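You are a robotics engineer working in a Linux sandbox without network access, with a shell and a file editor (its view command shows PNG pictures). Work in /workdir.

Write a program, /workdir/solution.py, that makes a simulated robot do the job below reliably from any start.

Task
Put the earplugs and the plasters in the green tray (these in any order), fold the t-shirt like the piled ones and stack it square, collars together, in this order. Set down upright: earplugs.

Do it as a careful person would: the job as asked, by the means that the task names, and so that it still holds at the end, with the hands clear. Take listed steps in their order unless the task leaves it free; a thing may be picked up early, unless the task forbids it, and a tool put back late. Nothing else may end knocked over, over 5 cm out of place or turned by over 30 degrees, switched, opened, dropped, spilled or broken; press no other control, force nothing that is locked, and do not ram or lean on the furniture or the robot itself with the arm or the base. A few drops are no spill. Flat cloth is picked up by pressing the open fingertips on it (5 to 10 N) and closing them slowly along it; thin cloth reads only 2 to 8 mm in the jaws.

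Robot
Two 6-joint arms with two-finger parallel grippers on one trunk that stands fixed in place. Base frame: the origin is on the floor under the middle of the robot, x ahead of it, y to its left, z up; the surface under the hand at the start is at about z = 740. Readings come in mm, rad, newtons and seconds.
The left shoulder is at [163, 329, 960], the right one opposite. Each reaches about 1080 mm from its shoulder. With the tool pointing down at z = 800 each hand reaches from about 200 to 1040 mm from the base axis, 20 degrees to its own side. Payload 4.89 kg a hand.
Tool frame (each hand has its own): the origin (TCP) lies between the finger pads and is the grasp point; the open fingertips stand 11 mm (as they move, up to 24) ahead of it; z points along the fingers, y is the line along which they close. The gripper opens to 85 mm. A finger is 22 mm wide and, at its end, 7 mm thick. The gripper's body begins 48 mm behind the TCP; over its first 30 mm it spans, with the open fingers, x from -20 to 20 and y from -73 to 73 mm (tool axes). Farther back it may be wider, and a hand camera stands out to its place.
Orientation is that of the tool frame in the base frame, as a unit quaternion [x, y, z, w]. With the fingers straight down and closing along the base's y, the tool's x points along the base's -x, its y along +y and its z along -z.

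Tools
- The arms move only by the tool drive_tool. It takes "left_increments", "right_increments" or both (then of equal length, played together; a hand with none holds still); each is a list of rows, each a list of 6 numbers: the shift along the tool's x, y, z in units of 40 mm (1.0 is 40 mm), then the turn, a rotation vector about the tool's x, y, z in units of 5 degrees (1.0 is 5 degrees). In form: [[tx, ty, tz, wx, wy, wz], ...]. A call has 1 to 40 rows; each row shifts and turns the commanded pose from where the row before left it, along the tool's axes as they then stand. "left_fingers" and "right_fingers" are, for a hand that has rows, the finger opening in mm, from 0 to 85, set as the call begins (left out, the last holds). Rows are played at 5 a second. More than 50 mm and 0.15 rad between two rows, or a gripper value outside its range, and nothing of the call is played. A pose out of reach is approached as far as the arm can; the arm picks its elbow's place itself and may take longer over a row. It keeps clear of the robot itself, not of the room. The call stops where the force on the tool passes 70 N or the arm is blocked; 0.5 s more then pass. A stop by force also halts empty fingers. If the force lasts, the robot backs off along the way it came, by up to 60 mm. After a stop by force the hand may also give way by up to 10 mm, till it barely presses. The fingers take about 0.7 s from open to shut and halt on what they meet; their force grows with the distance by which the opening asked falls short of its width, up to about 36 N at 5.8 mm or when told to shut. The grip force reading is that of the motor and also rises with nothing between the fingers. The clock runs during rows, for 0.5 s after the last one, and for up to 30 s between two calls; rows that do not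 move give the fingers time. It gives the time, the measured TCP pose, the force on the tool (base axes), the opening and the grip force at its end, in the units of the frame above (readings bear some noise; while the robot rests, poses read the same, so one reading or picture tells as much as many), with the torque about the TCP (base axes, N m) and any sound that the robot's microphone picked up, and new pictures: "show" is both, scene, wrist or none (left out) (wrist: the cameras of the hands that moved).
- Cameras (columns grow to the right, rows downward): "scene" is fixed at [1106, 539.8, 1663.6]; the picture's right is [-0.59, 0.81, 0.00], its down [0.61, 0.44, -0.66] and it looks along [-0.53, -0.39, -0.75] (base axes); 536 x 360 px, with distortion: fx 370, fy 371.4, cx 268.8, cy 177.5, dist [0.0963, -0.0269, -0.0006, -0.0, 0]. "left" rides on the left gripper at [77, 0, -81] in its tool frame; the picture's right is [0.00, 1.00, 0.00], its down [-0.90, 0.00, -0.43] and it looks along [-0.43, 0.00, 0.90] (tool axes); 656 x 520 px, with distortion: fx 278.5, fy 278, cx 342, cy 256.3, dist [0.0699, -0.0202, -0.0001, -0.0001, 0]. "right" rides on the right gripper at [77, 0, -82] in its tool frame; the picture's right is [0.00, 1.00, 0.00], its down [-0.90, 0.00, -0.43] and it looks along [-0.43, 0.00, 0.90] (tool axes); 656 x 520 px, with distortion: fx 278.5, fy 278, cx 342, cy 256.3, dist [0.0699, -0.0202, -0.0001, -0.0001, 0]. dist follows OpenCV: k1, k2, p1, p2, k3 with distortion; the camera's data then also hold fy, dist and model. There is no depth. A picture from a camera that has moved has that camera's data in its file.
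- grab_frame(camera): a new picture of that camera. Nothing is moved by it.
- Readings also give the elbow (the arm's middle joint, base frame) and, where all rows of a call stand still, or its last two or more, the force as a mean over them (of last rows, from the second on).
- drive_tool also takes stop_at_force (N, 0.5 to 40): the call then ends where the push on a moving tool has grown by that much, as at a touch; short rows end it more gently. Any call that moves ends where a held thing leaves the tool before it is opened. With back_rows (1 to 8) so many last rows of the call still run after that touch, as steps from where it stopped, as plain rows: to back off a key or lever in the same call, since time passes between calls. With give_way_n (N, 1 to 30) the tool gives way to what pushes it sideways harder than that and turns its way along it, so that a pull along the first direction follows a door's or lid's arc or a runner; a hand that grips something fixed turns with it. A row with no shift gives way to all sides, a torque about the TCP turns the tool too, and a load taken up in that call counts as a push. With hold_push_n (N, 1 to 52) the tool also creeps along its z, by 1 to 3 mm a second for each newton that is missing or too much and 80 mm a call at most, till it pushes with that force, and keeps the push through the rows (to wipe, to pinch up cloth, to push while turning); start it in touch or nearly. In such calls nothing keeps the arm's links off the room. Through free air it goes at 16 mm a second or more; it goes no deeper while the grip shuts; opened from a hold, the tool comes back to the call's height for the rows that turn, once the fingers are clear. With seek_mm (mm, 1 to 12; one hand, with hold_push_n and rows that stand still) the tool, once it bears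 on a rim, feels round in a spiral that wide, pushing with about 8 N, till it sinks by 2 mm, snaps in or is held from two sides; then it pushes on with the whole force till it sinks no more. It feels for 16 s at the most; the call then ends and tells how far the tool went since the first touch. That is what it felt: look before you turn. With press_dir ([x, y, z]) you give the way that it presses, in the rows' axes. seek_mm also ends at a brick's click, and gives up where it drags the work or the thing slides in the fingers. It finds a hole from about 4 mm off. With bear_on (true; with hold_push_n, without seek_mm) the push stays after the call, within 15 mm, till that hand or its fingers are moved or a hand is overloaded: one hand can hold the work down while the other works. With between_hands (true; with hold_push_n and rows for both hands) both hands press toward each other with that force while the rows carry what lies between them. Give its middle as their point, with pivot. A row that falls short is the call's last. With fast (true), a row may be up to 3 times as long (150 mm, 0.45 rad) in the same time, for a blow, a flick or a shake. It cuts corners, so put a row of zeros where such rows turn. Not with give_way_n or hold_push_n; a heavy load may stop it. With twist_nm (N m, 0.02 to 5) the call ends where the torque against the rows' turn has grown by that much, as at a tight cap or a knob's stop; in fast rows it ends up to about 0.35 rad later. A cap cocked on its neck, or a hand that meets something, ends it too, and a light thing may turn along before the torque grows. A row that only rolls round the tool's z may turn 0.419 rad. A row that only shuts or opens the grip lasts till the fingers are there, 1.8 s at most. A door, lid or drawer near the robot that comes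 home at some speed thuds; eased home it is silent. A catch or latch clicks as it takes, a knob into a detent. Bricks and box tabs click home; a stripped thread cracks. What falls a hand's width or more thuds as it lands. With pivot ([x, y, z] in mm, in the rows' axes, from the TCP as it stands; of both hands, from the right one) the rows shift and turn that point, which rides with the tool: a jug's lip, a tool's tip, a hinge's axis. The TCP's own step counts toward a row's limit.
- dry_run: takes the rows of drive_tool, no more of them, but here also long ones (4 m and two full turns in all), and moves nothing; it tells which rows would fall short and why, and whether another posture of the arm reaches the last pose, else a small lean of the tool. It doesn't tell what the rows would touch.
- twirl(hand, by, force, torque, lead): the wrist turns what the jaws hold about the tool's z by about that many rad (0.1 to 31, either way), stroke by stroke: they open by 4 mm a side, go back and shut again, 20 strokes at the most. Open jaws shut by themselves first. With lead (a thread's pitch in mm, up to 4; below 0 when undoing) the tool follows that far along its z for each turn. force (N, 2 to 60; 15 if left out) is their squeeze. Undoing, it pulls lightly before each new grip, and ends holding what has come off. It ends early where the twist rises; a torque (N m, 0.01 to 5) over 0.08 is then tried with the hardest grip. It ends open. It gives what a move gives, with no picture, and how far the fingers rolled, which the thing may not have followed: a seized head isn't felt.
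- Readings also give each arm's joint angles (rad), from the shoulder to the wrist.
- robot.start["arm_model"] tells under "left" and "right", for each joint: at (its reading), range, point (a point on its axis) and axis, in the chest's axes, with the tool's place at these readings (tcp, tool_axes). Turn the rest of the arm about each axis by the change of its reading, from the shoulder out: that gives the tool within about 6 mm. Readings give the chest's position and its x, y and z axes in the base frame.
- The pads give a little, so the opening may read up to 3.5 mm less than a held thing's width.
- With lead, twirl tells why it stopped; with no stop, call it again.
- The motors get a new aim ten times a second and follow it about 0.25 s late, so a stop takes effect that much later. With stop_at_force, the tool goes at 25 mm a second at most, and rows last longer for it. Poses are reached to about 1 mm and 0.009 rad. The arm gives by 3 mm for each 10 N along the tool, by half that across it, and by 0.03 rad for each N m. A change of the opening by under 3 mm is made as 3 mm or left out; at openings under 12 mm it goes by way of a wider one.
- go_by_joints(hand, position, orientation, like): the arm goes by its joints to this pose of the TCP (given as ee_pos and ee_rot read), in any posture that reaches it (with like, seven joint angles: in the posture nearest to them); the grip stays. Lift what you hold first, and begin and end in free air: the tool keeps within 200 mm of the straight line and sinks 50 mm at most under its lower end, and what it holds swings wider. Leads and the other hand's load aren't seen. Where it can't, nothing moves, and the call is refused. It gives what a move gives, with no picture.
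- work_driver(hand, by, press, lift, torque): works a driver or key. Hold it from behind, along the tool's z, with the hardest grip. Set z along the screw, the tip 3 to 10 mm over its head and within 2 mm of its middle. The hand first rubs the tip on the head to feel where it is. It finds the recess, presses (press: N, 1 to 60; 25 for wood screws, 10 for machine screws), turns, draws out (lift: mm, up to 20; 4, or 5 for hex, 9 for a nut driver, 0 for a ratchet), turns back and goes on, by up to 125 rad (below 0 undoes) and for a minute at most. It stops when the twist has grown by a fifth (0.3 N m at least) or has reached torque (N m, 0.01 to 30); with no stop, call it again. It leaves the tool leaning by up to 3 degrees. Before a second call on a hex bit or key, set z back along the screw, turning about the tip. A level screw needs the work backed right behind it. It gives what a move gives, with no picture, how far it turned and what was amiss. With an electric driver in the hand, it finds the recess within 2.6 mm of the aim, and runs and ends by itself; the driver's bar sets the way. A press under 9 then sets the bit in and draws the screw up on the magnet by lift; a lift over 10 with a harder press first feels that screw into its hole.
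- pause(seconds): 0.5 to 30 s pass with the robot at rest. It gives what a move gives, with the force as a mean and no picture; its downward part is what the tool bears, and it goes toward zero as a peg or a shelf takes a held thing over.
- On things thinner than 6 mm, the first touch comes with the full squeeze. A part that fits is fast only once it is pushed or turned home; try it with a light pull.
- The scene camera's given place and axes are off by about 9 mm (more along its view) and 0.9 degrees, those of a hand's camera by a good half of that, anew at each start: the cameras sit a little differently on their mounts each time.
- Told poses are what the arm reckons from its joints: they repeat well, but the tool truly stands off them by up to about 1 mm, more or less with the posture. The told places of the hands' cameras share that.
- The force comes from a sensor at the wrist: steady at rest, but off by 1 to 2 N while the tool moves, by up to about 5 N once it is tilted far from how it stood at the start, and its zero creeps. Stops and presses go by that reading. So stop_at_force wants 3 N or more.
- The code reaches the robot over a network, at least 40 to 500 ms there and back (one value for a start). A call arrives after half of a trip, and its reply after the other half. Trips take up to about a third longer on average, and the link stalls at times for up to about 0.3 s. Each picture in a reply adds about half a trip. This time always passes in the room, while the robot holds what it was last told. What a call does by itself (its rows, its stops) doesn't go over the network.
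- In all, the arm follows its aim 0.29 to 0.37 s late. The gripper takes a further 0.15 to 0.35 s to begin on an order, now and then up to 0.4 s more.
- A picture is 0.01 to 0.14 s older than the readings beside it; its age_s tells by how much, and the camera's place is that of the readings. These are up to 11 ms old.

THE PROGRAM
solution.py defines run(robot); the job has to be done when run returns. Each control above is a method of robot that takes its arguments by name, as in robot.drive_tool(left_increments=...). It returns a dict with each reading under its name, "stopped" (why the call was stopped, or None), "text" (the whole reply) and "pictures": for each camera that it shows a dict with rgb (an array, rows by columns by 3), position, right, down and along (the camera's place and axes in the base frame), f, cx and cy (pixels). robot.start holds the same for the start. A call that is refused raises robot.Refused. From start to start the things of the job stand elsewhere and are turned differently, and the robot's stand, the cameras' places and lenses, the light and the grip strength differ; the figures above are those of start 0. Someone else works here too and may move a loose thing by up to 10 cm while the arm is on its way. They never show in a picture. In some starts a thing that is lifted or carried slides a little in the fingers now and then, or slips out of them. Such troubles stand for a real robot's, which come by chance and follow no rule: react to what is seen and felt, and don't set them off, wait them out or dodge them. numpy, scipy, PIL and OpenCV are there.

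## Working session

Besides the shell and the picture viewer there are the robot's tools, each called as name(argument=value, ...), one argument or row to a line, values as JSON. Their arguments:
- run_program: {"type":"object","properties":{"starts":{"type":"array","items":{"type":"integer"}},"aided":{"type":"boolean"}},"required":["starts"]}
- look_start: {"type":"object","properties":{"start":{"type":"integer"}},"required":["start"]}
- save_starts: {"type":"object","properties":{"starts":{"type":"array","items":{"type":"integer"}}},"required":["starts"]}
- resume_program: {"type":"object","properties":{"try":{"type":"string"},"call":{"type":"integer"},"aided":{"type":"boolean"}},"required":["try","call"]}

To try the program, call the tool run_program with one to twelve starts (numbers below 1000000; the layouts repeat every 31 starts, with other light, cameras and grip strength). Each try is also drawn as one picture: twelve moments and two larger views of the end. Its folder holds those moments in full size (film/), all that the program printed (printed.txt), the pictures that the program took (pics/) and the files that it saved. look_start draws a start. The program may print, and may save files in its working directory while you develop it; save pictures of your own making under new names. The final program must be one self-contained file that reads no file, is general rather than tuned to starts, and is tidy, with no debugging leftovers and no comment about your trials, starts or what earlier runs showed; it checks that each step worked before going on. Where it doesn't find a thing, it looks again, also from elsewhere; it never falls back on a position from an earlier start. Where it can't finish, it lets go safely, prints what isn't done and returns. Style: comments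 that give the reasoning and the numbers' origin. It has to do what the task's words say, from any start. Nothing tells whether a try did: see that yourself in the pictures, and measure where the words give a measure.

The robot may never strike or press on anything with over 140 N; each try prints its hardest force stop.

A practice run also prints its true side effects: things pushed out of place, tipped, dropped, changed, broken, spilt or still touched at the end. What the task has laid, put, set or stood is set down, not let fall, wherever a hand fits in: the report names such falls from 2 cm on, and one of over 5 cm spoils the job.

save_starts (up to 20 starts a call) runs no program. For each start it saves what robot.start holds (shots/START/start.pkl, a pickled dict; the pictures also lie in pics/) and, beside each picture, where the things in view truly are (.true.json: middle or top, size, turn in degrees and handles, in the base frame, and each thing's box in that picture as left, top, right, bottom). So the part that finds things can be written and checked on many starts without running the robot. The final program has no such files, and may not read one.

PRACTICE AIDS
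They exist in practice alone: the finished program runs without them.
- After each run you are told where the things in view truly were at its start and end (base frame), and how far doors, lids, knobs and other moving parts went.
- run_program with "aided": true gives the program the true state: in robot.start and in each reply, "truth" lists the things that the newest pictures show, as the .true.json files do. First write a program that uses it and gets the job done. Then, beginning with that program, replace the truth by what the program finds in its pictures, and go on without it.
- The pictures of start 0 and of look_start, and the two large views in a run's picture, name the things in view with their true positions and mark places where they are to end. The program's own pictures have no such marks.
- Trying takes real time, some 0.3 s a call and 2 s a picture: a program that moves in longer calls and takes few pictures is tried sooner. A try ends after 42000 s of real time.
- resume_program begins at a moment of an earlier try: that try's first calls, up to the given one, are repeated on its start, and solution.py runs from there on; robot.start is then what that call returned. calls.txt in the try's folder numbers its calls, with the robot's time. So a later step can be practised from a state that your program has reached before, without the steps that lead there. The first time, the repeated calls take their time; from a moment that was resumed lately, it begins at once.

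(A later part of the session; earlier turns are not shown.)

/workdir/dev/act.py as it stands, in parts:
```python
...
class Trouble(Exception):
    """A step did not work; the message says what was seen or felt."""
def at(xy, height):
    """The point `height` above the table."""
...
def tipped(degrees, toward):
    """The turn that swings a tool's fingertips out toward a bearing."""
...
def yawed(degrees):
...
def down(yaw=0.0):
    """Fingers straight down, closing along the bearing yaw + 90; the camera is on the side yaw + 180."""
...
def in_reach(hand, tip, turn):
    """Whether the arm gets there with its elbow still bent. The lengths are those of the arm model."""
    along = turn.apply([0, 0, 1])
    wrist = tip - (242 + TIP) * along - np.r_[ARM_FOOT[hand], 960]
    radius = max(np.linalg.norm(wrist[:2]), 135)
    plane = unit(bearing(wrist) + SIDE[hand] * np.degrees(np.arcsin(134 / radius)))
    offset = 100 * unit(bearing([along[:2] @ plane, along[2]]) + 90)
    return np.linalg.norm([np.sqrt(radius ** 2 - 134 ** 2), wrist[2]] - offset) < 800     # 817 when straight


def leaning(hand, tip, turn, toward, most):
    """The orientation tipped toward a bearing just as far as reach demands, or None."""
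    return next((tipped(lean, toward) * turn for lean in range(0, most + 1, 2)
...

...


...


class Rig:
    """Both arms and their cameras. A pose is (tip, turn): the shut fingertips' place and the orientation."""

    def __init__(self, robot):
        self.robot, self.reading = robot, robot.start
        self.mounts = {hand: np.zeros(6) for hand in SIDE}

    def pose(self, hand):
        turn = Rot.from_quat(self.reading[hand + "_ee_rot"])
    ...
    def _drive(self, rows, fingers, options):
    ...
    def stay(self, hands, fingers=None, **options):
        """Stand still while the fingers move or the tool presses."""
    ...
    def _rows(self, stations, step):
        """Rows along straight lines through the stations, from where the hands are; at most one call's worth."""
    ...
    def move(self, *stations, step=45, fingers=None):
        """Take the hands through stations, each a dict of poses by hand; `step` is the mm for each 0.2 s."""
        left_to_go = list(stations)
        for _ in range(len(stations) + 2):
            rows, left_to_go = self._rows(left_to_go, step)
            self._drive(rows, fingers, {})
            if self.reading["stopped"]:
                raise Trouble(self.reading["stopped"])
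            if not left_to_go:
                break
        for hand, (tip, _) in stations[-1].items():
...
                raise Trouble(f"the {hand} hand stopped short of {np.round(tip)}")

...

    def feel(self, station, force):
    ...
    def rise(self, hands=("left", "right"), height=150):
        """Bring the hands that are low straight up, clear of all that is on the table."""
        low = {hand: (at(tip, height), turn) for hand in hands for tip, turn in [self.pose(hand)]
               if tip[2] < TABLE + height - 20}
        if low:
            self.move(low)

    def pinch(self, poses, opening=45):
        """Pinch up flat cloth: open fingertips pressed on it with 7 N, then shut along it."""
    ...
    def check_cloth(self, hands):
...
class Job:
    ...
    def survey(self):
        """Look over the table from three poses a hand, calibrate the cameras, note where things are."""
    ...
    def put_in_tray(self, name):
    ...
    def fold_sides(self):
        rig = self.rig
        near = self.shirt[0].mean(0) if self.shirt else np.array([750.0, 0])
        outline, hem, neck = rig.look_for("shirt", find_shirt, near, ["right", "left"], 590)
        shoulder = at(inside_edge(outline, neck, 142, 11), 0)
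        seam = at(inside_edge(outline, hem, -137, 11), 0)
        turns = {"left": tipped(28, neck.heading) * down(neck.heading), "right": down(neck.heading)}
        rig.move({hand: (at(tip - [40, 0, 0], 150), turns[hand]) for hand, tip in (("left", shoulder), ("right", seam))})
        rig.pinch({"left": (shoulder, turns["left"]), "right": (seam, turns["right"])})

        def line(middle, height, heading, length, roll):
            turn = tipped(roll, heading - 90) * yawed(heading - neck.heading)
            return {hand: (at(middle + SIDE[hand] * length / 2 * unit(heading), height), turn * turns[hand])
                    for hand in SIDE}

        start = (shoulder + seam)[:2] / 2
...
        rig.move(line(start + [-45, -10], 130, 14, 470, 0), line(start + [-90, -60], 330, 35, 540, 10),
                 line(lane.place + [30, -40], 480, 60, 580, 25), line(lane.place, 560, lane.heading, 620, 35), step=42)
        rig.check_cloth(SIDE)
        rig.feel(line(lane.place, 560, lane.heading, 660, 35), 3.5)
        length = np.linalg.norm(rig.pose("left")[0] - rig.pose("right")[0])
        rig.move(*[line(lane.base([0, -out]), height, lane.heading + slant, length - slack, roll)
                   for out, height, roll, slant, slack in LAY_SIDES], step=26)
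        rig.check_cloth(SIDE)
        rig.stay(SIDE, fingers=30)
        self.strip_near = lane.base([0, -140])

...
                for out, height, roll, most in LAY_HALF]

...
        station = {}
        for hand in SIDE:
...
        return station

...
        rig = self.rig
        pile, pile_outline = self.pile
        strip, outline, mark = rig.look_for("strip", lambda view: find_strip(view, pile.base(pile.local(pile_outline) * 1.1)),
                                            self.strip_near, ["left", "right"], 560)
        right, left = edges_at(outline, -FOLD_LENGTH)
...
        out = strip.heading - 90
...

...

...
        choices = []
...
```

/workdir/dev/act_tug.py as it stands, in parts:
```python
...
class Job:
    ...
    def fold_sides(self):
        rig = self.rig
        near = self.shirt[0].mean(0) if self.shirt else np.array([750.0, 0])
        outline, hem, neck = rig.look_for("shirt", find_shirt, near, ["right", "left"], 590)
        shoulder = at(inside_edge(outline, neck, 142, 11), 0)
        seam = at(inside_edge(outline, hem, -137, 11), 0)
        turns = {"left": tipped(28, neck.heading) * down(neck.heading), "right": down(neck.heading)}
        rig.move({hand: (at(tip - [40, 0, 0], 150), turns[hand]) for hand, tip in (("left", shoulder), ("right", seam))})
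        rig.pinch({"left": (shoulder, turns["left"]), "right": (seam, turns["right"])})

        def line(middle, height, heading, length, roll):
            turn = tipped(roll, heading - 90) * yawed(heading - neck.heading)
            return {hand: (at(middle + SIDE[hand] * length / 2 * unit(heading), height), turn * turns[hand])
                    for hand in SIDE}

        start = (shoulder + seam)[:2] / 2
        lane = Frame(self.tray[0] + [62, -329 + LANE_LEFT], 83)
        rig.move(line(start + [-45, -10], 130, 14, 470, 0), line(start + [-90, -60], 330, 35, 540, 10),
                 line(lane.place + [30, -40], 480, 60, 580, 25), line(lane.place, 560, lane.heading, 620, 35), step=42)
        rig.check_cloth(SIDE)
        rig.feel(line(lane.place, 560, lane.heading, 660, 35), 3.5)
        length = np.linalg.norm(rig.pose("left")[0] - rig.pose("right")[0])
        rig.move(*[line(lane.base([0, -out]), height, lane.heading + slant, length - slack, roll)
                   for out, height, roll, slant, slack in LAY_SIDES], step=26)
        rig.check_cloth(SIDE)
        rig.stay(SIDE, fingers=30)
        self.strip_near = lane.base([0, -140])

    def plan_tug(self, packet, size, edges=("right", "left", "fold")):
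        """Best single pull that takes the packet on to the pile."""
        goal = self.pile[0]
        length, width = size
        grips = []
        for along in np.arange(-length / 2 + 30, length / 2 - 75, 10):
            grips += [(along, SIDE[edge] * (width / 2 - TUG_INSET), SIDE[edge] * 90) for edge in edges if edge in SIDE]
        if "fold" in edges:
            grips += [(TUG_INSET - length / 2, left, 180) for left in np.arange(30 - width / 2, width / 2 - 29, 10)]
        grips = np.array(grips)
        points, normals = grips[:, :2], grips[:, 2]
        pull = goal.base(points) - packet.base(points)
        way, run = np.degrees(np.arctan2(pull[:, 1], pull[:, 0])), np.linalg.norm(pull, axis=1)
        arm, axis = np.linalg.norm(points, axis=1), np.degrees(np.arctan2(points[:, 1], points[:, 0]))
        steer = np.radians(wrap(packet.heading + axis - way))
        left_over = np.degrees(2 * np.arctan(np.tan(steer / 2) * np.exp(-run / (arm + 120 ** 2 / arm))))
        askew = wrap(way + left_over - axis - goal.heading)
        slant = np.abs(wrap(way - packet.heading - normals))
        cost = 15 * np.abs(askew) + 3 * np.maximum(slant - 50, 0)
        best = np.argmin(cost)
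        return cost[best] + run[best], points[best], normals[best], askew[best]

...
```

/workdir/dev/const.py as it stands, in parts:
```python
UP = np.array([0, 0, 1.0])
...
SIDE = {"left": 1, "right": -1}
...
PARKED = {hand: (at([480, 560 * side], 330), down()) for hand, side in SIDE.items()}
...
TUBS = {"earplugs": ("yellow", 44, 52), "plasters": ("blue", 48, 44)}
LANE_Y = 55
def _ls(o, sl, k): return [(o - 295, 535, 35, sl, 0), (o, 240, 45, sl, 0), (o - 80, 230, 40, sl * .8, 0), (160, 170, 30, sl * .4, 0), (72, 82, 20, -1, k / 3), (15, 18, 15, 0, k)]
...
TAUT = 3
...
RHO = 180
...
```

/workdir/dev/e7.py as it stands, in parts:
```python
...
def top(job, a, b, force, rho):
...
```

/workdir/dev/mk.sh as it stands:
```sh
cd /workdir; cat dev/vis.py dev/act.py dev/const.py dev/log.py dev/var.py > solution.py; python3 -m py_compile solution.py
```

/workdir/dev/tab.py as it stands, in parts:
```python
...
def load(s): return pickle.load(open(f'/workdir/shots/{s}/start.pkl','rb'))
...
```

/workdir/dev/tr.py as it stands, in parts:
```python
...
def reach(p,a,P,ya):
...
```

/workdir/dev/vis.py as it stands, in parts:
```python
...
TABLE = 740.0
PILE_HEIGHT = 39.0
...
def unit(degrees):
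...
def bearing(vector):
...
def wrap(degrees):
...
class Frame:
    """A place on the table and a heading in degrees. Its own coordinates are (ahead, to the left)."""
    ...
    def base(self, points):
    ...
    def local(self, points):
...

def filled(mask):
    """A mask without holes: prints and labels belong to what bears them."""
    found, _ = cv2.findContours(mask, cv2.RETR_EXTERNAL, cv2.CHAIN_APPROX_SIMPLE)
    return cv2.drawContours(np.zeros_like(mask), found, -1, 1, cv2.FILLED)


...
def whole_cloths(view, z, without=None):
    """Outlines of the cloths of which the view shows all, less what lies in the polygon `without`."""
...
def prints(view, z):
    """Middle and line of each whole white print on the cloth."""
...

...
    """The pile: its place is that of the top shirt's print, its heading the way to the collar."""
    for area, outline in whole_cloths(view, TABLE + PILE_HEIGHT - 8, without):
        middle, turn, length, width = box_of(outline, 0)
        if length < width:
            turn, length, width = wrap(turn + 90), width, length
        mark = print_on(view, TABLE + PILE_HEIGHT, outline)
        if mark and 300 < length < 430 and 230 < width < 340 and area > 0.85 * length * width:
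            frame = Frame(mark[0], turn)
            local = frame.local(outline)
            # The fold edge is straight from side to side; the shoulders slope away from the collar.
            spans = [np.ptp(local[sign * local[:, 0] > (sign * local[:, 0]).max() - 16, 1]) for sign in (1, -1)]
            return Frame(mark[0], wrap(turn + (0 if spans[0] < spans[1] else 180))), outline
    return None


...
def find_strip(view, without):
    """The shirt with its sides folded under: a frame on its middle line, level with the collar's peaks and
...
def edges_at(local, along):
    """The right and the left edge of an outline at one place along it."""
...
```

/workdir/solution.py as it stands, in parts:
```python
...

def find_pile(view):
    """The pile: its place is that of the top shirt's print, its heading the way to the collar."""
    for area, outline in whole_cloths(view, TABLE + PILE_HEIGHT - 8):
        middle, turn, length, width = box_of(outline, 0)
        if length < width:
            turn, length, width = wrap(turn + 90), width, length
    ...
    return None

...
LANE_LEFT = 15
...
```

View /workdir/v/a.png

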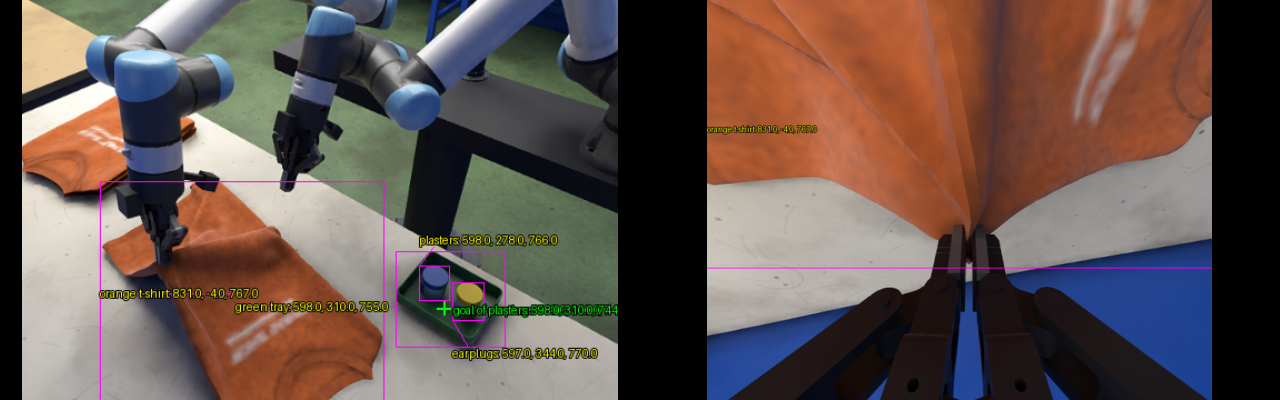

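```bash
cd /workdir; cp dev/act.py dev/act_tug.py; python3 - <<'E'
s=open('dev/act.py').read()
i=s.index('    def plan_tug(')
new='''    def half_fold_path(self, packet, across, turns):
        """Stations that lay the hanging strip down as a packet; a turn is None where a hand can't reach."""
        return [self.fold_station(Frame(packet.base([out - FOLD_LENGTH / 2, 0]), packet.heading), height, roll, across, turns, most)
                for out, height, roll, most in LAY_HALF]

    def fold_station(self, fold, height, roll, across, turns, most=40):
        station = {}
        for hand in SIDE:
            tip = at(fold.base([0, across[hand] + SIDE[hand] * TAUT]), height)
            turn = tipped(roll, fold.heading) * yawed(fold.heading) * turns[hand]
            station[hand] = tip, leaning(hand, tip, turn, fold.heading - 90, most)
        return station

    def fold_and_stack(self):
        rig = self.rig
        pile, pile_outline = self.pile
        strip, outline, mark = rig.look_for("strip", lambda view: find_strip(view, pile.base(pile.local(pile_outline) * 1.1)),
                                            self.strip_near, ["left", "right"], 560)
        right, left = edges_at(outline, -FOLD_LENGTH)
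        note('strip', strip.place, strip.heading, 'len', np.ptp(outline[:, 0]), 'edges', [np.round(edges_at(outline, s)) for s in (-70, -200, -360, -500, -640)], 'mark', strip.local(mark[0]), mark[1] - strip.heading)
        fold = Frame(strip.base([-FOLD_LENGTH, (left + right) / 2]), strip.heading)
        across = {hand: SIDE[hand] * ((left - right) / 2 - INSET[hand]) for hand in SIDE}
        out = strip.heading - 90
        tips = {hand: at(fold.base([0, across[hand]]), 4) for hand in SIDE}
        turns = {"left": tipped(30, out) * down(out), "right": leaning("right", tips["right"] + UP * 130, tipped(10, out) * down(out), out, 36)}
        own = {hand: yawed(-strip.heading) * turns[hand] for hand in SIDE}
        edge = strip.base(outline[::4])

        def strain(packet):
            """Degrees of lean that laying the packet there takes, on top of those of the pinch."""
            path = self.half_fold_path(packet, across, own)
            if any(turn is None for station in path for _, turn in station.values()):
                return np.inf
            return max(np.degrees(np.arccos(-turn.apply([0, 0, 1])[2])) for station in path for _, turn in station.values())

        half = np.array(PILE_SIZE) / 2
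        choices = []
        for heading in range(0, 36, 5):
            frame = Frame((0, 0), heading)
            x = self.near_limit - frame.base(half * [-1, 1])[0]
            y = next(y for y in range(-400, -800, -5) if (np.abs(Frame((x, y), heading).local(edge)) > half + 18).any(1).all())
            choices.append(Frame((x, y), heading))
        place = min(choices, key=lambda place: strain(place) + 0.1 * abs(place.heading - pile.heading))
        note('work', place.place, place.heading, [strain(c) for c in choices])
        if DRY: return
        self.home = pile
        for _ in range(3):
            self.draw_pile(pile, place)
            pile = rig.look_for("pile", lambda view: find_pile(view, strip.base(outline) ), place.place, ["right"], 420)[0]
            note('pile', pile.place, pile.heading, 'error', place.local(pile.place), wrap(pile.heading - place.heading), strain(pile))
            if strain(pile) < np.inf:
                break
        rig.move({"right": (tips["right"] + UP * 130, turns["right"]), "left": (tips["left"] + [-60, 120, 130], turns["left"])})
        rig.pinch({hand: (tips[hand], turns[hand]) for hand in SIDE})
        stations = self.half_fold_path(Frame(pile.base(AIM[:2]), pile.heading + AIM[2]), across, own)
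        rig.move(self.fold_station(fold, 200, 10, across, own),
                 self.fold_station(Frame(fold.place, fold.heading - 10), 385, 25, across, own), stations[0], step=35)
        rig.check_cloth(SIDE)
        if SETTLE:
            note(rig.robot.pause(seconds=SETTLE)['time_s'])
        rig.robot.grab_frame(camera="scene")
        rig.move(*stations[1:], step=LAY_STEP)
        rig.check_cloth(SIDE)
        rig.stay(SIDE, fingers=35)
        self.stack = pile

    def draw_pile(self, pile, goal):
        """Slide the bare pile with two fingertips pressed on its top."""
        rig = self.rig
        way, bend = glide_line(pile, goal)
        spot = np.clip(bend, -70, 70) * np.array([way[1], -way[0]])

        def pose(frame, height):
            return {"right": (at(frame.base(spot), height - 13), down(frame.heading))}

        rig.move({"left": PARKED["left"], **pose(pile, 150)}, fingers=85)
        rig.move(pose(pile, PILE_HEIGHT + 6))
        rig.stay(["right"], hold_push_n=14)
        height = rig.pose("right")[0][2] - TABLE + 13
        rig.wipe([pose(frame, height) for frame in glide(pile, goal)], 14)
        rig.rise()

    def push_stack(self, stack, goal):
        """Push the stack along with two fingertips low on its side, under the shirt on top."""
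        rig = self.rig
        way, bend = glide_line(stack, goal)
        side = round(bearing(-way) / 90) * 90
        normal = unit(side)
        depth = np.abs(normal) @ PILE_SIZE / 2
        edge = unit(side + 90)
        along = (bend - depth * (normal[0] * way[1] - normal[1] * way[0])) / (edge[0] * way[1] - edge[1] * way[0])
        along = np.clip(along, *(np.abs(edge) @ PILE_SIZE / 2 - 70) * np.array([-1, 1]))
        note('push', side, along, stack.local(goal.place), goal.heading - stack.heading)

        def pose(frame, gap, height):
            inward = frame.heading + side + 180
            turn = tipped(PUSH_LEAN, inward) * down(inward)
            return {"right": (at(frame.base((depth + 9 + gap) * normal + along * edge), height) + turn.apply([0, 0, 13]), turn)}

        rig.move(pose(stack, 50, 150), fingers=85)
        rig.move(pose(stack, 40, 16))
        rig.move(pose(stack, 0, 16), *[pose(frame, 0, 16) for frame in glide(stack, goal)], pose(goal, 40, 16), step=14)
        rig.rise()

    def find_mark(self, view, near):
        for middle, line in prints(view, TABLE + PILE_HEIGHT + 14):
            mark = Frame(middle, near.heading + (line - near.heading) % 180 - 90)
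            if np.linalg.norm(mark.place - near.place) < 90 and abs(mark.heading - near.heading) < 30:
                return mark
        return None

    def put_stack_back(self):
        rig = self.rig
        stack, home = self.stack, self.home
        mark = rig.look_for("packet", lambda view: self.find_mark(view, stack), stack.place, ["right"], 400)
        offset = Frame(mark.local(stack.place), stack.heading - mark.heading)
        note('packet', stack.local(mark.place), mark.heading - stack.heading)
        for _ in range(3):
            if np.linalg.norm(stack.place - home.place) < 12 and abs(stack.heading - home.heading) < 5:
                return
            self.push_stack(stack, home)
            mark = rig.look_for("packet", lambda view: self.find_mark(view, home), home.place, ["right"], 400)
            stack = Frame(mark.base(offset.place), mark.heading + offset.heading)
            note('stack', home.local(stack.place), stack.heading - home.heading)


def run(robot):
    job = Job(robot)
    job.survey()
    job.pile = job.rig.look_for("pile", find_pile, job.pile[0].place if job.pile else np.array([730., -580]), ["right"], 420)
    note('pile', job.pile[0].place, job.pile[0].heading, 'tray', job.tray, job.tubs)
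    for name in TUBS:
        job.put_in_tray(name)
    job.fold_sides()
    job.fold_and_stack()
    job.put_stack_back()
'''
s=s[:i]+new
s=s.replace('''        lane = Frame(self.tray[0] + [62, -329 + LANE_LEFT], 83)
''','''        self.near_limit = hem.place[0] - NEAR_OVER
        lane = Frame(self.tray[0] + [100, 0], 83)
        lane = Frame(lane.base([(LANE_Y - lane.place[1]) / unit(83)[1], 0]), 83)
''')
s=s.replace('''        for hand, (tip, _) in stations[-1].items():
            if np.linalg.norm(self.pose(hand)[0] - tip) > 12:
                raise Trouble(f"the {hand} hand stopped short of {np.round(tip)}")
''','''        for hand, (tip, _) in stations[-1].items():
            if np.linalg.norm(self.pose(hand)[0] - tip) > 20:
                raise Trouble(f"the {hand} hand stopped short of {np.round(tip)}")

    def wipe(self, stations, force):
        """Go through stations while pressing along the fingers."""
        self._drive(self._rows(stations, 14)[0], None, {"hold_push_n": force})
''')
s=s.replace('''class Rig:''','''def glide(start, goal):
    """Frames along the arc from one frame to another."""
    turn = wrap(goal.heading - start.heading)
    chord = start.local(goal.place)
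    return [Frame(start.base(Frame((0, 0), turn * (part - 1) / 2).base(
        chord * part * np.sinc(part * turn / 360) / np.sinc(turn / 360))), start.heading + part * turn)
        for part in (0.25, 0.5, 0.75, 1)]


def glide_line(start, goal):
    """The line of the force that slides the pile along that arc: its way in the pile's frame, and how far to
    the right of the middle it runs."""
    turn = wrap(goal.heading - start.heading)
    chord = start.local(goal.place)
    return unit(bearing(chord) - turn / 2), RHO ** 2 * np.radians(turn) / max(np.linalg.norm(chord), 1)


class Rig:''')
open('dev/act.py','w').write(s)
v=open('dev/vis.py').read()
v=v.replace('''def find_pile(view):''','''def find_pile(view, without=None):''').replace("whole_cloths(view, TABLE + PILE_HEIGHT - 8):","whole_cloths(view, TABLE + PILE_HEIGHT - 8, without):")
open('dev/vis.py','w').write(v)
c=open('dev/const.py').read()
c=c[:c.index('LANE_LEFT')]+'''LANE_Y = 55
def _ls(o, sl, k): return [(o - 295, 535, 35, sl, 0), (o, 240, 45, sl, 0), (o - 80, 230, 40, sl * .8, 0), (160, 170, 30, sl * .4, 0), (72, 82, 20, -1, k / 3), (15, 18, 15, 0, k)]
LAY_SIDES = _ls(340, -7.5, 20)
FOLD_LENGTH = 370
LAY_HALF = [(350, 410, 27, 34), (345, 365, 27, 34), (130, 175, 22, 24), (12, 58, 10, 16)]
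INSET = {"left": 24, "right": 14}
TAUT = 3
PILE_SIZE = (372, 286)
RHO = 180
NEAR_OVER = 85
PUSH_LEAN = 30
AIM = (0, 0, 0)
SETTLE, LAY_STEP, DRY = 0, 26, False
'''
open('dev/const.py','w').write(c)
E
cat > dev/fake2.py <<'E'
import numpy as np
exec(open('dev/vis.py').read()+open('dev/act.py').read()+open('dev/const.py').read())
np.set_printoptions(precision=0,suppress=True,linewidth=200)
def note(*a):
    if a[0]=='work': print(*a)
DRY=True
class R:
    def look_for(s,*a): return s.r
for cx in (707,757,807):
  for cy in (-129,-29,71):
    j=Job.__new__(Job); j.rig=R(); tray=np.array([cx-209,cy+339.])
    lane = Frame(tray + [100, 0], 83); lane = Frame(lane.base([(LANE_Y - lane.place[1]) / unit(83)[1], 0]), 83)
    st=Frame(lane.base([365,-152]),82.5); t=np.linspace(0,1,200)[:,None]
    P=np.array([[0,141],[0,-141],[-690,-141],[-690,141]]); o=np.vstack([P[i]*(1-t)+P[(i+1)%4]*t for i in range(4)])
    j.rig.r=(st,o,(st.place,0)); j.pile=(Frame((cx-40,cy-550),0),o); j.strip_near=0; j.near_limit=cx-245-NEAR_OVER
    print(cx,cy,st.place,st.base([-370,-127]),end=' '); j.fold_and_stack()
E
python3 dev/fake2.py | sed 's/np.float64//g; s/\([0-9]\.[0-9]\)[0-9]*/\1/g'
```

```text
707 -129 [774. 399.] [852.  15.] work [ 563. -460.] 0.0 [(47.6), (47.6), (47.6), (47.6), (47.6), (47.6), (46.0), (46.0)]
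707 -29 [762. 399.] [840.  15.] work [ 563. -460.] 0.0 [(47.6), (47.6), (47.6), (47.6), (47.6), (47.6), (47.6), (46.0)]
707 71 [750. 399.] [827.  15.] work [ 563. -465.] 0.0 [(47.6), (47.6), (47.6), (47.6), (47.6), (47.6), (47.6), (47.6)]
757 -129 [824. 399.] [902.  15.] work [ 660. -530.] 30.0 [(59.8), (58.1), (58.1), (56.3), (56.3), (54.5), (52.8), (52.8)]
757 -29 [812. 399.] [890.  15.] work [ 661. -535.] 35.0 [(59.8), (59.8), (58.1), (56.3), (56.3), (54.5), (54.5), (52.8)]
757 71 [800. 399.] [877.  15.] work [ 656. -525.] 25.0 [(61.6), (59.8), (58.1), (58.1), (56.3), (54.5), (54.5), (54.5)]
807 -129 [874. 399.] [952.  15.] work [ 711. -535.] 35.0 [inf, inf, inf, inf, inf, (68.8), (65.2), (63.4)]
807 -29 [862. 399.] [940.  15.] work [ 711. -535.] 35.0 [inf, inf, inf, inf, inf, (68.8), (67.0), (63.4)]
807 71 [850. 399.] [927.  15.] work [ 710. -535.] 30.0 [inf, inf, inf, inf, inf, (68.8), (67.0), inf]
```

```bash
cd /workdir; python3 - <<'E'
import pickle
s=pickle.load(open('shots/0/start.pkl','rb'))
for h in ('left','right'):
    m=s['arm_model'][h]
    js=m['joints'] if isinstance(m,dict) and 'joints' in m else m
    print(h,[(j['at'],j['range']) for j in js] if isinstance(js,list) else m)
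E
grep -n "joints allow" runs/*/log.txt runs/*/printed.txt | head -3 | cut -c1-400
```

```text
left {'at': [-0.84753, -0.27157, 0.0, 2.16019, 1.88513, 1.57115, -0.84683], 'range': [[-2.96706, 2.96706], [-1.65806, 1.95477], [0.0, 0.0], [0.03491, 2.86234], [-1.15192, 4.76475], [-2.96706, 2.96706], [-3.05433, 3.05433]], 'point': [[60.0, 420.0, 0.0], [163.5, 328.7, 0.0], [163.5, 328.7, 0.0], [-10.2, 329.9, 409.4], [236.2, 609.1, 286.9], [331.5, 525.0, 286.9], [397.4, 599.8, 186.6]], 'axis': [[0.0, 0.0, -1.0], [-0.7497, 0.6618, 0.0], [0.0, 0.0, 0.0], [-0.7497, 0.6618, 0.0], [0.7497, -0.6618, 0.0], [0.6618, 0.7497, -0.0034], [0.0025, 0.0024, 1.0]], 'slides': [False, False, False, False, False, False, False], 'tcp': [397.0, 599.4, 44.5], 'tool_axes': [[-1.0, -0.0008, 0.0025], [-0.0008, 1.0, -0.0024], [-0.0025, -0.0024, -1.0]]}
right {'at': [-0.15848, 0.18745, 0.0, 1.72473, 1.91253, 1.56992, -0.15795], 'range': [[-2.96706, 2.96706], [-1.65806, 1.95477], [0.0, 0.0], [0.03491, 2.86234], [-1.15192, 4.76475], [-2.96706, 2.96706], [-3.05433, 3.05433]], 'point': [[60.0, -420.0, 0.0], [81.8, -283.7, 0.0], [81.8, -283.7, 0.0], [139.3, -425.6, 417.5], [504.1, -483.9, 286.3], [524.1, -358.5, 286.3], [622.9, -374.2, 186.3]], 'axis': [[0.0, 0.0, 1.0], [0.1578, 0.9875, 0.0], [0.0, 0.0, 0.0], [0.1578, 0.9875, 0.0], [-0.1578, -0.9875, 0.0], [-0.9875, 0.1578, -0.0003], [0.0004, 0.0008, -1.0]], 'slides': [False, False, False, False, False, False, False], 'tcp': [623.0, -374.1, 44.3], 'tool_axes': [[-1.0, 0.0005, -0.0004], [0.0005, 1.0, 0.0008], [0.0004, 0.0008, -1.0]]}
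runs/009_start31/log.txt:2:#1 t4 r9 survey:move |l [660,201,1271] F[0,-1,0] w85.1 |r [640,-519,1270] F[0,-1,-1] w85.1  ["left joints allow a turn about the tool's z of", "right joints allow a turn about the tool's z of"]
runs/009_start31/log.txt:5:#4 t10 r24 survey:move |l [601,329,1129] F[0,0,0] w85.1 |r [661,-461,1110] F[0,0,0] w85.1  ["left joints allow a turn about the tool's z of", "right joints allow a turn about the tool's z of"]
runs/009_start31/log.txt:8:#7 t14 r36 survey:move |l [615,311,1155] F[0,0,0] w85.1 |r [648,-463,1141] F[0,0,-1] w85.1  ['right hand out of reach, approached as far as the arm can', "left joints allow a turn about the tool's z of", "right joints allow a turn about the tool's z of"]
```

```bash
cd /workdir; python3 - <<'E'
s=open('dev/act.py').read()
s=s.replace('''    offset = 100 * unit(bearing([along[:2] @ plane, along[2]]) + 90)
    return np.linalg.norm([np.sqrt(radius ** 2 - 134 ** 2), wrist[2]] - offset) < 800     # 817 when straight
''','''    offset = 100 * unit(bearing([along[:2] @ plane, along[2]]) + 90)
    stretch = np.linalg.norm([np.sqrt(radius ** 2 - 134 ** 2), wrist[2]] - offset)
    roll = wrap(bearing(turn.inv().apply([-plane[1], plane[0], 0])) - 90)
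    if ROLLS is not None and stretch < 804: ROLLS.append((hand, round(roll)))
    return stretch < 804                      # 817 when straight
''')
s=s.replace('''tipped(10, out) * down(out), out, 36)}''','''tipped(10, out) * down(out + 180), out, 36)}''')
s=s.replace('''self.fold_station(Frame(fold.place, fold.heading - 10), 385, 25, across, own), stations[0], step=35)''','''self.fold_station(Frame(fold.place, fold.heading - 10), 400, 25, across, own), *stations[:2], step=35)''').replace("rig.move(*stations[1:], step=LAY_STEP)","rig.move(*stations[2:], step=LAY_STEP)")
s=s.replace('''        rig.move({"right": (tips["right"] + UP * 130, turns["right"]), "left": (tips["left"] + [-60, 120, 130], turns["left"])})
''','''        rig.move({"right": (at([720, -300], 250), down(85))},
                 {"right": (tips["right"] + UP * 130, turns["right"])})
        rig.move({"left": (tips["left"] + [-60, 120, 130], turns["left"])})
''')
open('dev/act.py','w').write(s)
c=open('dev/const.py').read()
c=c.replace("[(350, 410, 27, 34), (345, 365, 27, 34), (130, 175, 22, 24), (12, 58, 10, 16)]","[(305, 440, 27, 42), (348, 418, 27, 42), (345, 365, 27, 42), (130, 175, 22, 32), (12, 58, 10, 26)]")
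c+="ROLLS = None\n"
open('dev/const.py','w').write(c)
E
cat >> dev/fake2.py <<'E'
# whole tail with a fake rig
DRY=False
class FR(Rig):
    def __init__(s): s.p={h:PARKED[h] for h in SIDE}; s.robot=s; s.reading={'stopped':None}
    def pose(s,h): return s.p[h]
    def grab_frame(s,**k): pass
    def move(s,*st,**k):
        for x in st:
            for h,(t,r) in x.items():
                ROLLS.clear(); ok=in_reach(h,t,r); s.p[h]=(t,r)
                print(h[0],t,'lean',round(np.degrees(np.arccos(-r.apply([0,0,1])[2]))),ROLLS if ok else 'OUT',end=' | ')
            print()
    def wipe(s,st,f): s.move(*st)
    def stay(s,*a,**k): pass
    def width(s,h): return 5
    def look_for(s,what,f,near,*a):
        return {'strip':s.r,'pile':(s.goal,None),'packet':Frame(near,s.goal.heading if near[1]>-600 else 0)}[what]
ROLLS=[]
cx,cy=807,-129
j=Job.__new__(Job); j.rig=FR(); tray=np.array([cx-209,cy+339.])
lane = Frame(tray + [100, 0], 83); lane = Frame(lane.base([(LANE_Y - lane.place[1]) / unit(83)[1], 0]), 83)
st=Frame(lane.base([365,-152]),82.5)
j.rig.r=(st,o,(st.place,0)); j.pile=(Frame((801,-655),-3),o); j.strip_near=0; j.near_limit=cx-245-NEAR_OVER
d=Job.draw_pile
def dp(s,p,g): s.rig.goal=g; d(s,p,g)
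Job.draw_pile=dp
note=print
j.fold_and_stack(); j.put_stack_back()
E
python3 dev/fake2.py | sed 's/np.float64//g; s/\([0-9]\.[0-9]\)[0-9]*/\1/g'
```

```text
707 -129 [774. 399.] [852.  15.] work [ 563. -460.] 0.0 [(46.0), (46.0), (46.0), (47.6), (46.0), (47.6), (47.6), (47.6)]
707 -29 [762. 399.] [840.  15.] work [ 563. -460.] 0.0 [(46.0), (47.6), (46.0), (47.6), (46.0), (47.6), (49.3), (47.6)]
707 71 [750. 399.] [827.  15.] work [ 563. -465.] 0.0 [(47.6), (47.6), (47.6), (47.6), (47.6), (47.6), (49.3), (49.3)]
757 -129 [824. 399.] [902.  15.] work [ 651. -515.] 20.0 [(58.1), (56.3), (56.3), (56.3), (54.5), (54.5), (54.5), (54.5)]
757 -29 [812. 399.] [890.  15.] work [ 651. -515.] 20.0 [(58.1), (58.1), (56.3), (56.3), (54.5), (54.5), (56.3), (54.5)]
757 71 [800. 399.] [877.  15.] work [ 656. -525.] 25.0 [(59.8), (58.1), (58.1), (58.1), (56.3), (54.5), (56.3), (56.3)]
807 -129 [874. 399.] [952.  15.] work [ 710. -530.] 30.0 [inf, inf, inf, inf, (70.7), (67.0), (63.4), (65.2)]
807 -29 [862. 399.] [940.  15.] work [ 710. -535.] 30.0 [inf, inf, inf, inf, (70.7), (67.0), (65.2), (65.2)]
807 71 [850. 399.] [927.  15.] work [ 710. -535.] 30.0 [inf, inf, inf, inf, (72.5), (67.0), (65.2), (67.0)]Traceback (most recent call last):
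  File "/workdir/dev/fake2.py", line 44, in <module>
    j.fold_and_stack(); j.put_stack_back()
    ~~~~~~~~~~~~~~~~^^
  File "<string>", line 641, in fold_and_stack
  File "/workdir/dev/fake2.py", line 33, in look_for
    return {'strip':s.r,'pile':(s.goal,None),'packet':Frame(near,s.goal.heading if near[1]>-600 else 0)}[what]
                                ^^^^^^
AttributeError: 'FR' object has no attribute 'goal'
```

```bash
cd /workdir; sed -i 's/^    def __init__(s): s.p=/    goal=Frame((0,0),0)\n    def __init__(s): s.p=/' dev/fake2.py; python3 dev/fake2.py | sed 's/np.float64//g; s/\([0-9]\.[0-9]\)[0-9]*/\1/g' | tail -n +10 | head -42
```

```text
Traceback (most recent call last):
  File "/workdir/dev/fake2.py", line 45, in <module>
    j.fold_and_stack(); j.put_stack_back()
    ~~~~~~~~~~~~~~~~^^
  File "<string>", line 641, in fold_and_stack
  File "/workdir/dev/fake2.py", line 34, in look_for
    return {'strip':s.r,'pile':(s.goal,None),'packet':Frame(near,s.goal.heading if near[1]>-600 else 0)}[what]
                                                                                   ~~~~^^^
TypeError: 'int' object is not subscriptable
```

```bash
cd /workdir; sed -i 's/j.strip_near=0/j.strip_near=np.zeros(2)/' dev/fake2.py; python3 dev/fake2.py | sed 's/np.float64//g; s/\([0-9]\.[0-9]\)[0-9]*/\1/g' | tail -n +10 | head -42
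```

```text
strip [874. 399.] 82.5 len 690.0 edges [array([-141.,  141.]), array([-141.,  141.]), array([-141.,  141.]), array([-141.,  141.]), array([-141.,  141.])] mark [0. 0.] -82.5
work [ 710. -530.] 30.0 [inf, inf, inf, inf, (70.7), (67.0), (63.4), (65.2)]
l [ 480.  560. 1070.] lean 0 [('left', -36)] | /workdir/dev/fake2.py:28: RuntimeWarning: invalid value encountered in arccos
  print(h[0],t,'lean',round(np.degrees(np.arccos(-r.apply([0,0,1])[2]))),ROLLS if ok else 'OUT',end=' | ')
Traceback (most recent call last):
  File "/workdir/dev/fake2.py", line 45, in <module>
    j.fold_and_stack(); j.put_stack_back()
    ~~~~~~~~~~~~~~~~^^
  File "<string>", line 672, in fold_and_stack
  File "/workdir/dev/fake2.py", line 42, in dp
    def dp(s,p,g): s.rig.goal=g; d(s,p,g)
                                 ~^^^^^^^
  File "<string>", line 702, in draw_pile
  File "/workdir/dev/fake2.py", line 28, in move
    print(h[0],t,'lean',round(np.degrees(np.arccos(-r.apply([0,0,1])[2]))),ROLLS if ok else 'OUT',end=' | ')
                        ~~~~~^^^^^^^^^^^^^^^^^^^^^^^^^^^^^^^^^^^^^^^^^^^^^
ValueError: cannot convert float NaN to integer
```

```bash
cd /workdir; sed -i 's/np.arccos(-r.apply(\[0,0,1\])\[2\])/np.arccos(min(1,-r.apply([0,0,1])[2]))/' dev/fake2.py; sed -i 's/np.degrees(np.arccos(-turn.apply(\[0, 0, 1\])\[2\]))/np.degrees(np.arccos(min(1, -turn.apply([0, 0, 1])[2])))/' dev/act.py; python3 dev/fake2.py | sed 's/np.float64//g; s/\([0-9]\.[0-9]\)[0-9]*/\1/g' | tail -n +12 | head -42
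```

```text
l [ 480.  560. 1070.] lean 0 [('left', -36)] | r [ 867. -631.  877.] lean 0 [('right', 21)] | 
r [ 867. -631.  772.] lean 0 [('right', 21)] | 
r [ 847. -586.  772.] lean 0 [('right', 27)] | 
r [ 821. -545.  772.] lean 0 [('right', 33)] | 
r [ 789. -507.  772.] lean 0 [('right', 39)] | 
r [ 752. -474.  772.] lean 0 [('right', 46)] | 
r [ 752. -474.  890.] lean 0 [('right', 46)] | 
pile [ 710. -530.] 30.0 error [0. 0.] 0.0 63.4
r [ 720. -300.  990.] lean 0 [('right', 86)] | 
r [952.  15. 874.] lean 26 [('right', 153)] | 
l [650. 167. 874.] lean 30 [('left', 4)] | 
l [710.  47. 840.] lean 30 [('left', 13)] | r [952.  15. 839.] lean 26 [('right', 153)] | 
l [710.  47. 780.] lean 30 [('left', 13)] | r [952.  15. 779.] lean 26 [('right', 153)] | 
l [710.  47. 754.] lean 30 [('left', 13)] | r [952.  15. 754.] lean 26 [('right', 153)] | 
l [707.  48. 940.] lean 31 [('left', 11)] | r [955.  15. 940.] lean 28 [('right', 152)] | 
l [ 712.   68. 1140.] lean 38 [('left', -4)] | r [ 950.   -7. 1140.] lean 37 [('right', 140)] | 
l [ 754. -366. 1180.] lean 63 [('left', -22)] | r [ 879. -583. 1180.] lean 37 [('right', 134)] | 
l [ 791. -345. 1158.] lean 63 [('left', -24)] | r [ 916. -561. 1158.] lean 37 [('right', 132)] | 
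l [ 788. -346. 1105.] lean 58 [('left', -25)] | r [ 913. -563. 1105.] lean 37 [('right', 132)] | 
l [ 602. -454.  915.] lean 38 [('left', -16)] | r [ 727. -670.  915.] lean 34 [('right', 147)] | 
l [ 500. -513.  798.] lean 33 [('left', -6)] | r [ 625. -729.  798.] lean 28 [('right', 158)] | 
packet [0. 0.] 0.0
push 90 -70.8 [  17. -154.] -33.0
r [ 673. -325.  879.] lean 30 [('right', -65)] | 
r [ 678. -334.  745.] lean 30 [('right', -64)] | 
r [ 698. -369.  745.] lean 30 [('right', -60)] | 
r [ 751. -395.  745.] lean 30 [('right', -67)] | 
r [ 799. -428.  745.] lean 30 [('right', -73)] | 
r [ 842. -468.  745.] lean 30 [('right', -80)] | 
r [ 879. -513.  745.] lean 30 [('right', -86)] | 
r [ 881. -473.  745.] lean 30 [('right', -89)] | 
l [ 500. -513.  890.] lean 33 OUT | r [ 881. -473.  890.] lean 30 [('right', -89)] | 
stack [0. 0.] 3.0
```

```bash
cd /workdir; python3 - <<'E'
s=open('dev/act.py').read()
s=s.replace('''        """Bring the hands that are low straight up, clear of all that is on the table."""
        low = {hand: (at(tip, height), turn) for hand in hands for tip, turn in [self.pose(hand)]
               if tip[2] < TABLE + height - 20}
''','''        """Draw the hands that are low back along their fingers, clear of all that is on the table."""
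        low = {hand: (tip - turn.apply([0, 0, TABLE + height - tip[2]]), turn)
               for hand in hands for tip, turn in [self.pose(hand)] if tip[2] < TABLE + height - 45}
''')
s=s.replace("find_pile(view, strip.base(outline) )","find_pile(view, grown(strip.base(outline), 15))")
s=s.replace("find_strip(view, pile.base(pile.local(pile_outline) * 1.1))","find_strip(view, grown(pile_outline, 20))")
s=s.replace('''            if np.linalg.norm(stack.place - home.place) < 12 and abs(stack.heading - home.heading) < 5:
                return
            self.push_stack(stack, home)
''','''            gap = np.linalg.norm(stack.place - home.place)
            if gap < 15:
                return
            most = np.degrees(gap / 220)
            self.push_stack(stack, Frame(home.place, stack.heading + np.clip(home.heading - stack.heading, -most, most)))
''')
open('dev/act.py','w').write(s)
v=open('dev/vis.py').read()
v=v.replace('''def filled(mask):''','''def grown(outline, margin):
    out = outline - outline.mean(0)
    return outline + margin * out / np.linalg.norm(out, axis=1, keepdims=True)


def filled(mask):''')
open('dev/vis.py','w').write(v)
E
echo 'VARIANTS = {}' > dev/var.py; python3 dev/fake2.py | tail -3; sh dev/mk.sh
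```

```text
r [ 881. -473.  745.] lean 30 [('right', -89)] | 
l [ 463. -477.  875.] lean 33 [('left', -5)] | r [ 885. -401.  871.] lean 30 [('right', -95)] | 
stack [0. 0.] 3.0
```

run_program(
  starts=[62,75,65,78,66,64],
  aided=true,
)

```text
start 62: the program ran to its end; ended at 188 s after 78 calls; force stops 0; side effects: none; picture: runs/013_start62/film.png
truly, at the start (base frame, mm): earplugs middle [814.0, 331.0, 766.0], turned -122.0 degrees; green tray top [598.0, 210.0, 744.0], turned -90.0 degrees; plasters middle [726.0, -457.0, 762.0], turned -109.0 degrees; orange t-shirt middle [807.0, -129.0, 750.0], its own corners (two of the hem, then the upper outer ends) [[550.0, 56.0, 742.0], [574.0, -418.0, 750.0], [947.0, -443.0, 743.0], [871.0, 238.0, 766.0]], the middle of its top edge [1035.0, -86.0, 742.0], 70% lying open; green tray middle [598.0, 210.0, 755.0], turned -90.0 degrees
truly, at the end (base frame, mm): earplugs middle [600.0, 243.0, 770.0], turned -123.0 degrees; green tray top [598.0, 210.0, 744.0], turned -90.0 degrees; plasters middle [600.0, 177.0, 766.0], turned -109.0 degrees; orange t-shirt middle [789.0, -677.0, 789.0], its own corners (two of the hem, then the upper outer ends) [[901.0, -509.0, 742.0], [921.0, -782.0, 792.0], [883.0, -698.0, 787.0], [896.0, -602.0, 793.0]], the middle of its top edge [965.0, -664.0, 781.0], 33% lying open; folded orange t-shirt middle [798.0, -686.0, 769.0], turned -85.0 degrees; folded orange t-shirt middle [800.0, -688.0, 749.0], turned -89.0 degrees

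start 75: the program ran to its end; ended at 118 s after 52 calls; force stops 0; side effects: wj pile was pushed out of place; picture: runs/013_start75/film.png
truly, at the start (base frame, mm): earplugs middle [752.0, 236.0, 766.0], turned 102.0 degrees; green tray top [598.0, 210.0, 744.0], turned -90.0 degrees; plasters middle [718.0, -451.0, 762.0], turned -99.0 degrees; orange t-shirt middle [807.0, -129.0, 750.0], its own corners (two of the hem, then the upper outer ends) [[550.0, 56.0, 742.0], [574.0, -418.0, 750.0], [947.0, -443.0, 743.0], [871.0, 238.0, 766.0]], the middle of its top edge [1035.0, -86.0, 742.0], 70% lying open; green tray middle [598.0, 210.0, 755.0], turned -90.0 degrees
truly, at the end (base frame, mm): earplugs middle [598.0, 245.0, 770.0], turned 102.0 degrees; green tray top [598.0, 210.0, 744.0], turned -90.0 degrees; plasters middle [598.0, 175.0, 766.0], turned -100.0 degrees; orange t-shirt middle [827.0, 69.0, 747.0], its own corners (two of the hem, then the upper outer ends) [[711.0, -286.0, 742.0], [825.0, -293.0, 742.0], [834.0, 218.0, 741.0], [898.0, 238.0, 745.0]], the middle of its top edge [867.0, 373.0, 742.0], 55% lying open; folded orange t-shirt middle [717.0, -539.0, 769.0], turned -63.0 degrees; folded orange t-shirt middle [720.0, -553.0, 749.0], turned -65.0 degrees
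FAILED Trouble('stopped in row 3 (right hand): the held thing left the tool; the commanded pose is now the measured one')

start 65: the program ran to its end; ended at 206 s after 82 calls; force stops 0; side effects: none; picture: runs/013_start65/film.png
truly, at the start (base frame, mm): earplugs middle [790.0, 375.0, 766.0], turned -117.0 degrees; green tray top [598.0, 360.0, 744.0], turned -90.0 degrees; plasters middle [736.0, -309.0, 762.0], turned -104.0 degrees; orange t-shirt middle [807.0, 21.0, 750.0], its own corners (two of the hem, then the upper outer ends) [[550.0, 206.0, 742.0], [574.0, -268.0, 750.0], [947.0, -293.0, 743.0], [871.0, 388.0, 766.0]], the middle of its top edge [1035.0, 64.0, 742.0], 70% lying open; green tray middle [598.0, 360.0, 755.0], turned -90.0 degrees
truly, at the end (base frame, mm): earplugs middle [599.0, 394.0, 770.0], turned -161.0 degrees; green tray top [598.0, 360.0, 744.0], turned -90.0 degrees; plasters middle [599.0, 326.0, 766.0], turned -104.0 degrees; orange t-shirt middle [765.0, -548.0, 788.0], its own corners (two of the hem, then the upper outer ends) [[821.0, -390.0, 756.0], [925.0, -616.0, 786.0], [866.0, -555.0, 786.0], [853.0, -413.0, 783.0]], the middle of its top edge [949.0, -509.0, 781.0], 34% lying open; folded orange t-shirt middle [773.0, -553.0, 769.0], turned -71.0 degrees; folded orange t-shirt middle [775.0, -563.0, 749.0], turned -72.0 degrees; green tray middle [598.0, 360.0, 755.0], turned -90.0 degrees

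start 78: the program ran to its end; ended at 178 s after 78 calls; force stops 0; side effects: none; picture: runs/013_start78/film.png
truly, at the start (base frame, mm): earplugs middle [730.0, 231.0, 766.0], turned -102.0 degrees; green tray top [548.0, 210.0, 744.0], turned -90.0 degrees; plasters middle [651.0, -438.0, 762.0], turned -94.0 degrees; orange t-shirt middle [757.0, -129.0, 750.0], its own corners (two of the hem, then the upper outer ends) [[500.0, 56.0, 742.0], [524.0, -418.0, 750.0], [897.0, -443.0, 743.0], [821.0, 238.0, 766.0]], the middle of its top edge [985.0, -86.0, 742.0], 70% lying open; green tray middle [548.0, 210.0, 755.0], turned -90.0 degrees; folded orange t-shirt middle [717.0, -645.0, 769.0], turned -96.0 degrees; folded orange t-shirt middle [721.0, -659.0, 749.0], turned -98.0 degrees
truly, at the end (base frame, mm): earplugs middle [548.0, 244.0, 770.0], turned -132.0 degrees; green tray top [548.0, 210.0, 744.0], turned -90.0 degrees; plasters middle [547.0, 176.0, 766.0], turned -97.0 degrees; orange t-shirt middle [707.0, -645.0, 787.0], its own corners (two of the hem, then the upper outer ends) [[856.0, -540.0, 742.0], [809.0, -790.0, 784.0], [781.0, -693.0, 792.0], [846.0, -585.0, 786.0]], the middle of its top edge [885.0, -700.0, 781.0], 34% lying open; folded orange t-shirt middle [714.0, -656.0, 769.0], turned -101.0 degrees; folded orange t-shirt middle [711.0, -658.0, 749.0], turned -105.0 degrees

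start 66: the program ran to its end; ended at 114 s after 52 calls; force stops 0; side effects: none; picture: runs/013_start66/film.png
truly, at the start (base frame, mm): earplugs middle [723.0, 398.0, 766.0], turned -102.0 degrees; green tray top [548.0, 410.0, 744.0], turned -90.0 degrees; plasters middle [672.0, -244.0, 762.0], turned -67.0 degrees; orange t-shirt middle [757.0, 71.0, 750.0], its own corners (two of the hem, then the upper outer ends) [[500.0, 256.0, 742.0], [524.0, -218.0, 750.0], [897.0, -243.0, 743.0], [821.0, 438.0, 766.0]], the middle of its top edge [985.0, 114.0, 742.0], 70% lying open; green tray middle [548.0, 410.0, 755.0], turned -90.0 degrees
truly, at the end (base frame, mm): earplugs middle [549.0, 443.0, 770.0], turned -131.0 degrees; green tray top [548.0, 410.0, 744.0], turned -90.0 degrees; plasters middle [548.0, 376.0, 766.0], turned -67.0 degrees; orange t-shirt middle [754.0, 71.0, 746.0], its own corners (two of the hem, then the upper outer ends) [[640.0, -284.0, 742.0], [748.0, -288.0, 742.0], [758.0, 217.0, 741.0], [832.0, 235.0, 745.0]], the middle of its top edge [790.0, 376.0, 742.0], 55% lying open; folded orange t-shirt middle [651.0, -524.0, 769.0], turned -75.0 degrees; folded orange t-shirt middle [656.0, -524.0, 749.0], turned -80.0 degrees; green tray middle [548.0, 410.0, 755.0], turned -90.0 degrees
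FAILED Trouble('stopped in row 3 (right hand): the held thing left the tool; the commanded pose is now the measured one')

start 64: the program ran to its end; ended at 25 s after 17 calls; force stops 0; side effects: none; picture: runs/013_start64/film.png
truly, at the start (base frame, mm): earplugs middle [642.0, 412.0, 766.0], turned 82.0 degrees; green tray top [498.0, 310.0, 744.0], turned -90.0 degrees; plasters middle [718.0, -364.0, 762.0], turned -105.0 degrees; orange t-shirt middle [707.0, -29.0, 750.0], its own corners (two of the hem, then the upper outer ends) [[450.0, 156.0, 742.0], [474.0, -318.0, 750.0], [847.0, -343.0, 743.0], [771.0, 338.0, 766.0]], the middle of its top edge [935.0, 14.0, 742.0], 70% lying open; green tray middle [498.0, 310.0, 755.0], turned -90.0 degrees; folded orange t-shirt middle [621.0, -567.0, 769.0], turned -93.0 degrees
truly, at the end (base frame, mm): earplugs middle [642.0, 412.0, 766.0], turned 82.0 degrees; green tray top [498.0, 310.0, 744.0], turned -90.0 degrees; plasters middle [718.0, -364.0, 762.0], turned -105.0 degrees; orange t-shirt middle [707.0, -29.0, 750.0], its own corners (two of the hem, then the upper outer ends) [[450.0, 156.0, 742.0], [474.0, -318.0, 750.0], [847.0, -343.0, 743.0], [771.0, 338.0, 766.0]], the middle of its top edge [935.0, 14.0, 742.0], 70% lying open; green tray middle [498.0, 310.0, 755.0], turned -90.0 degrees
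FAILED Trouble("pile can't be seen")
```

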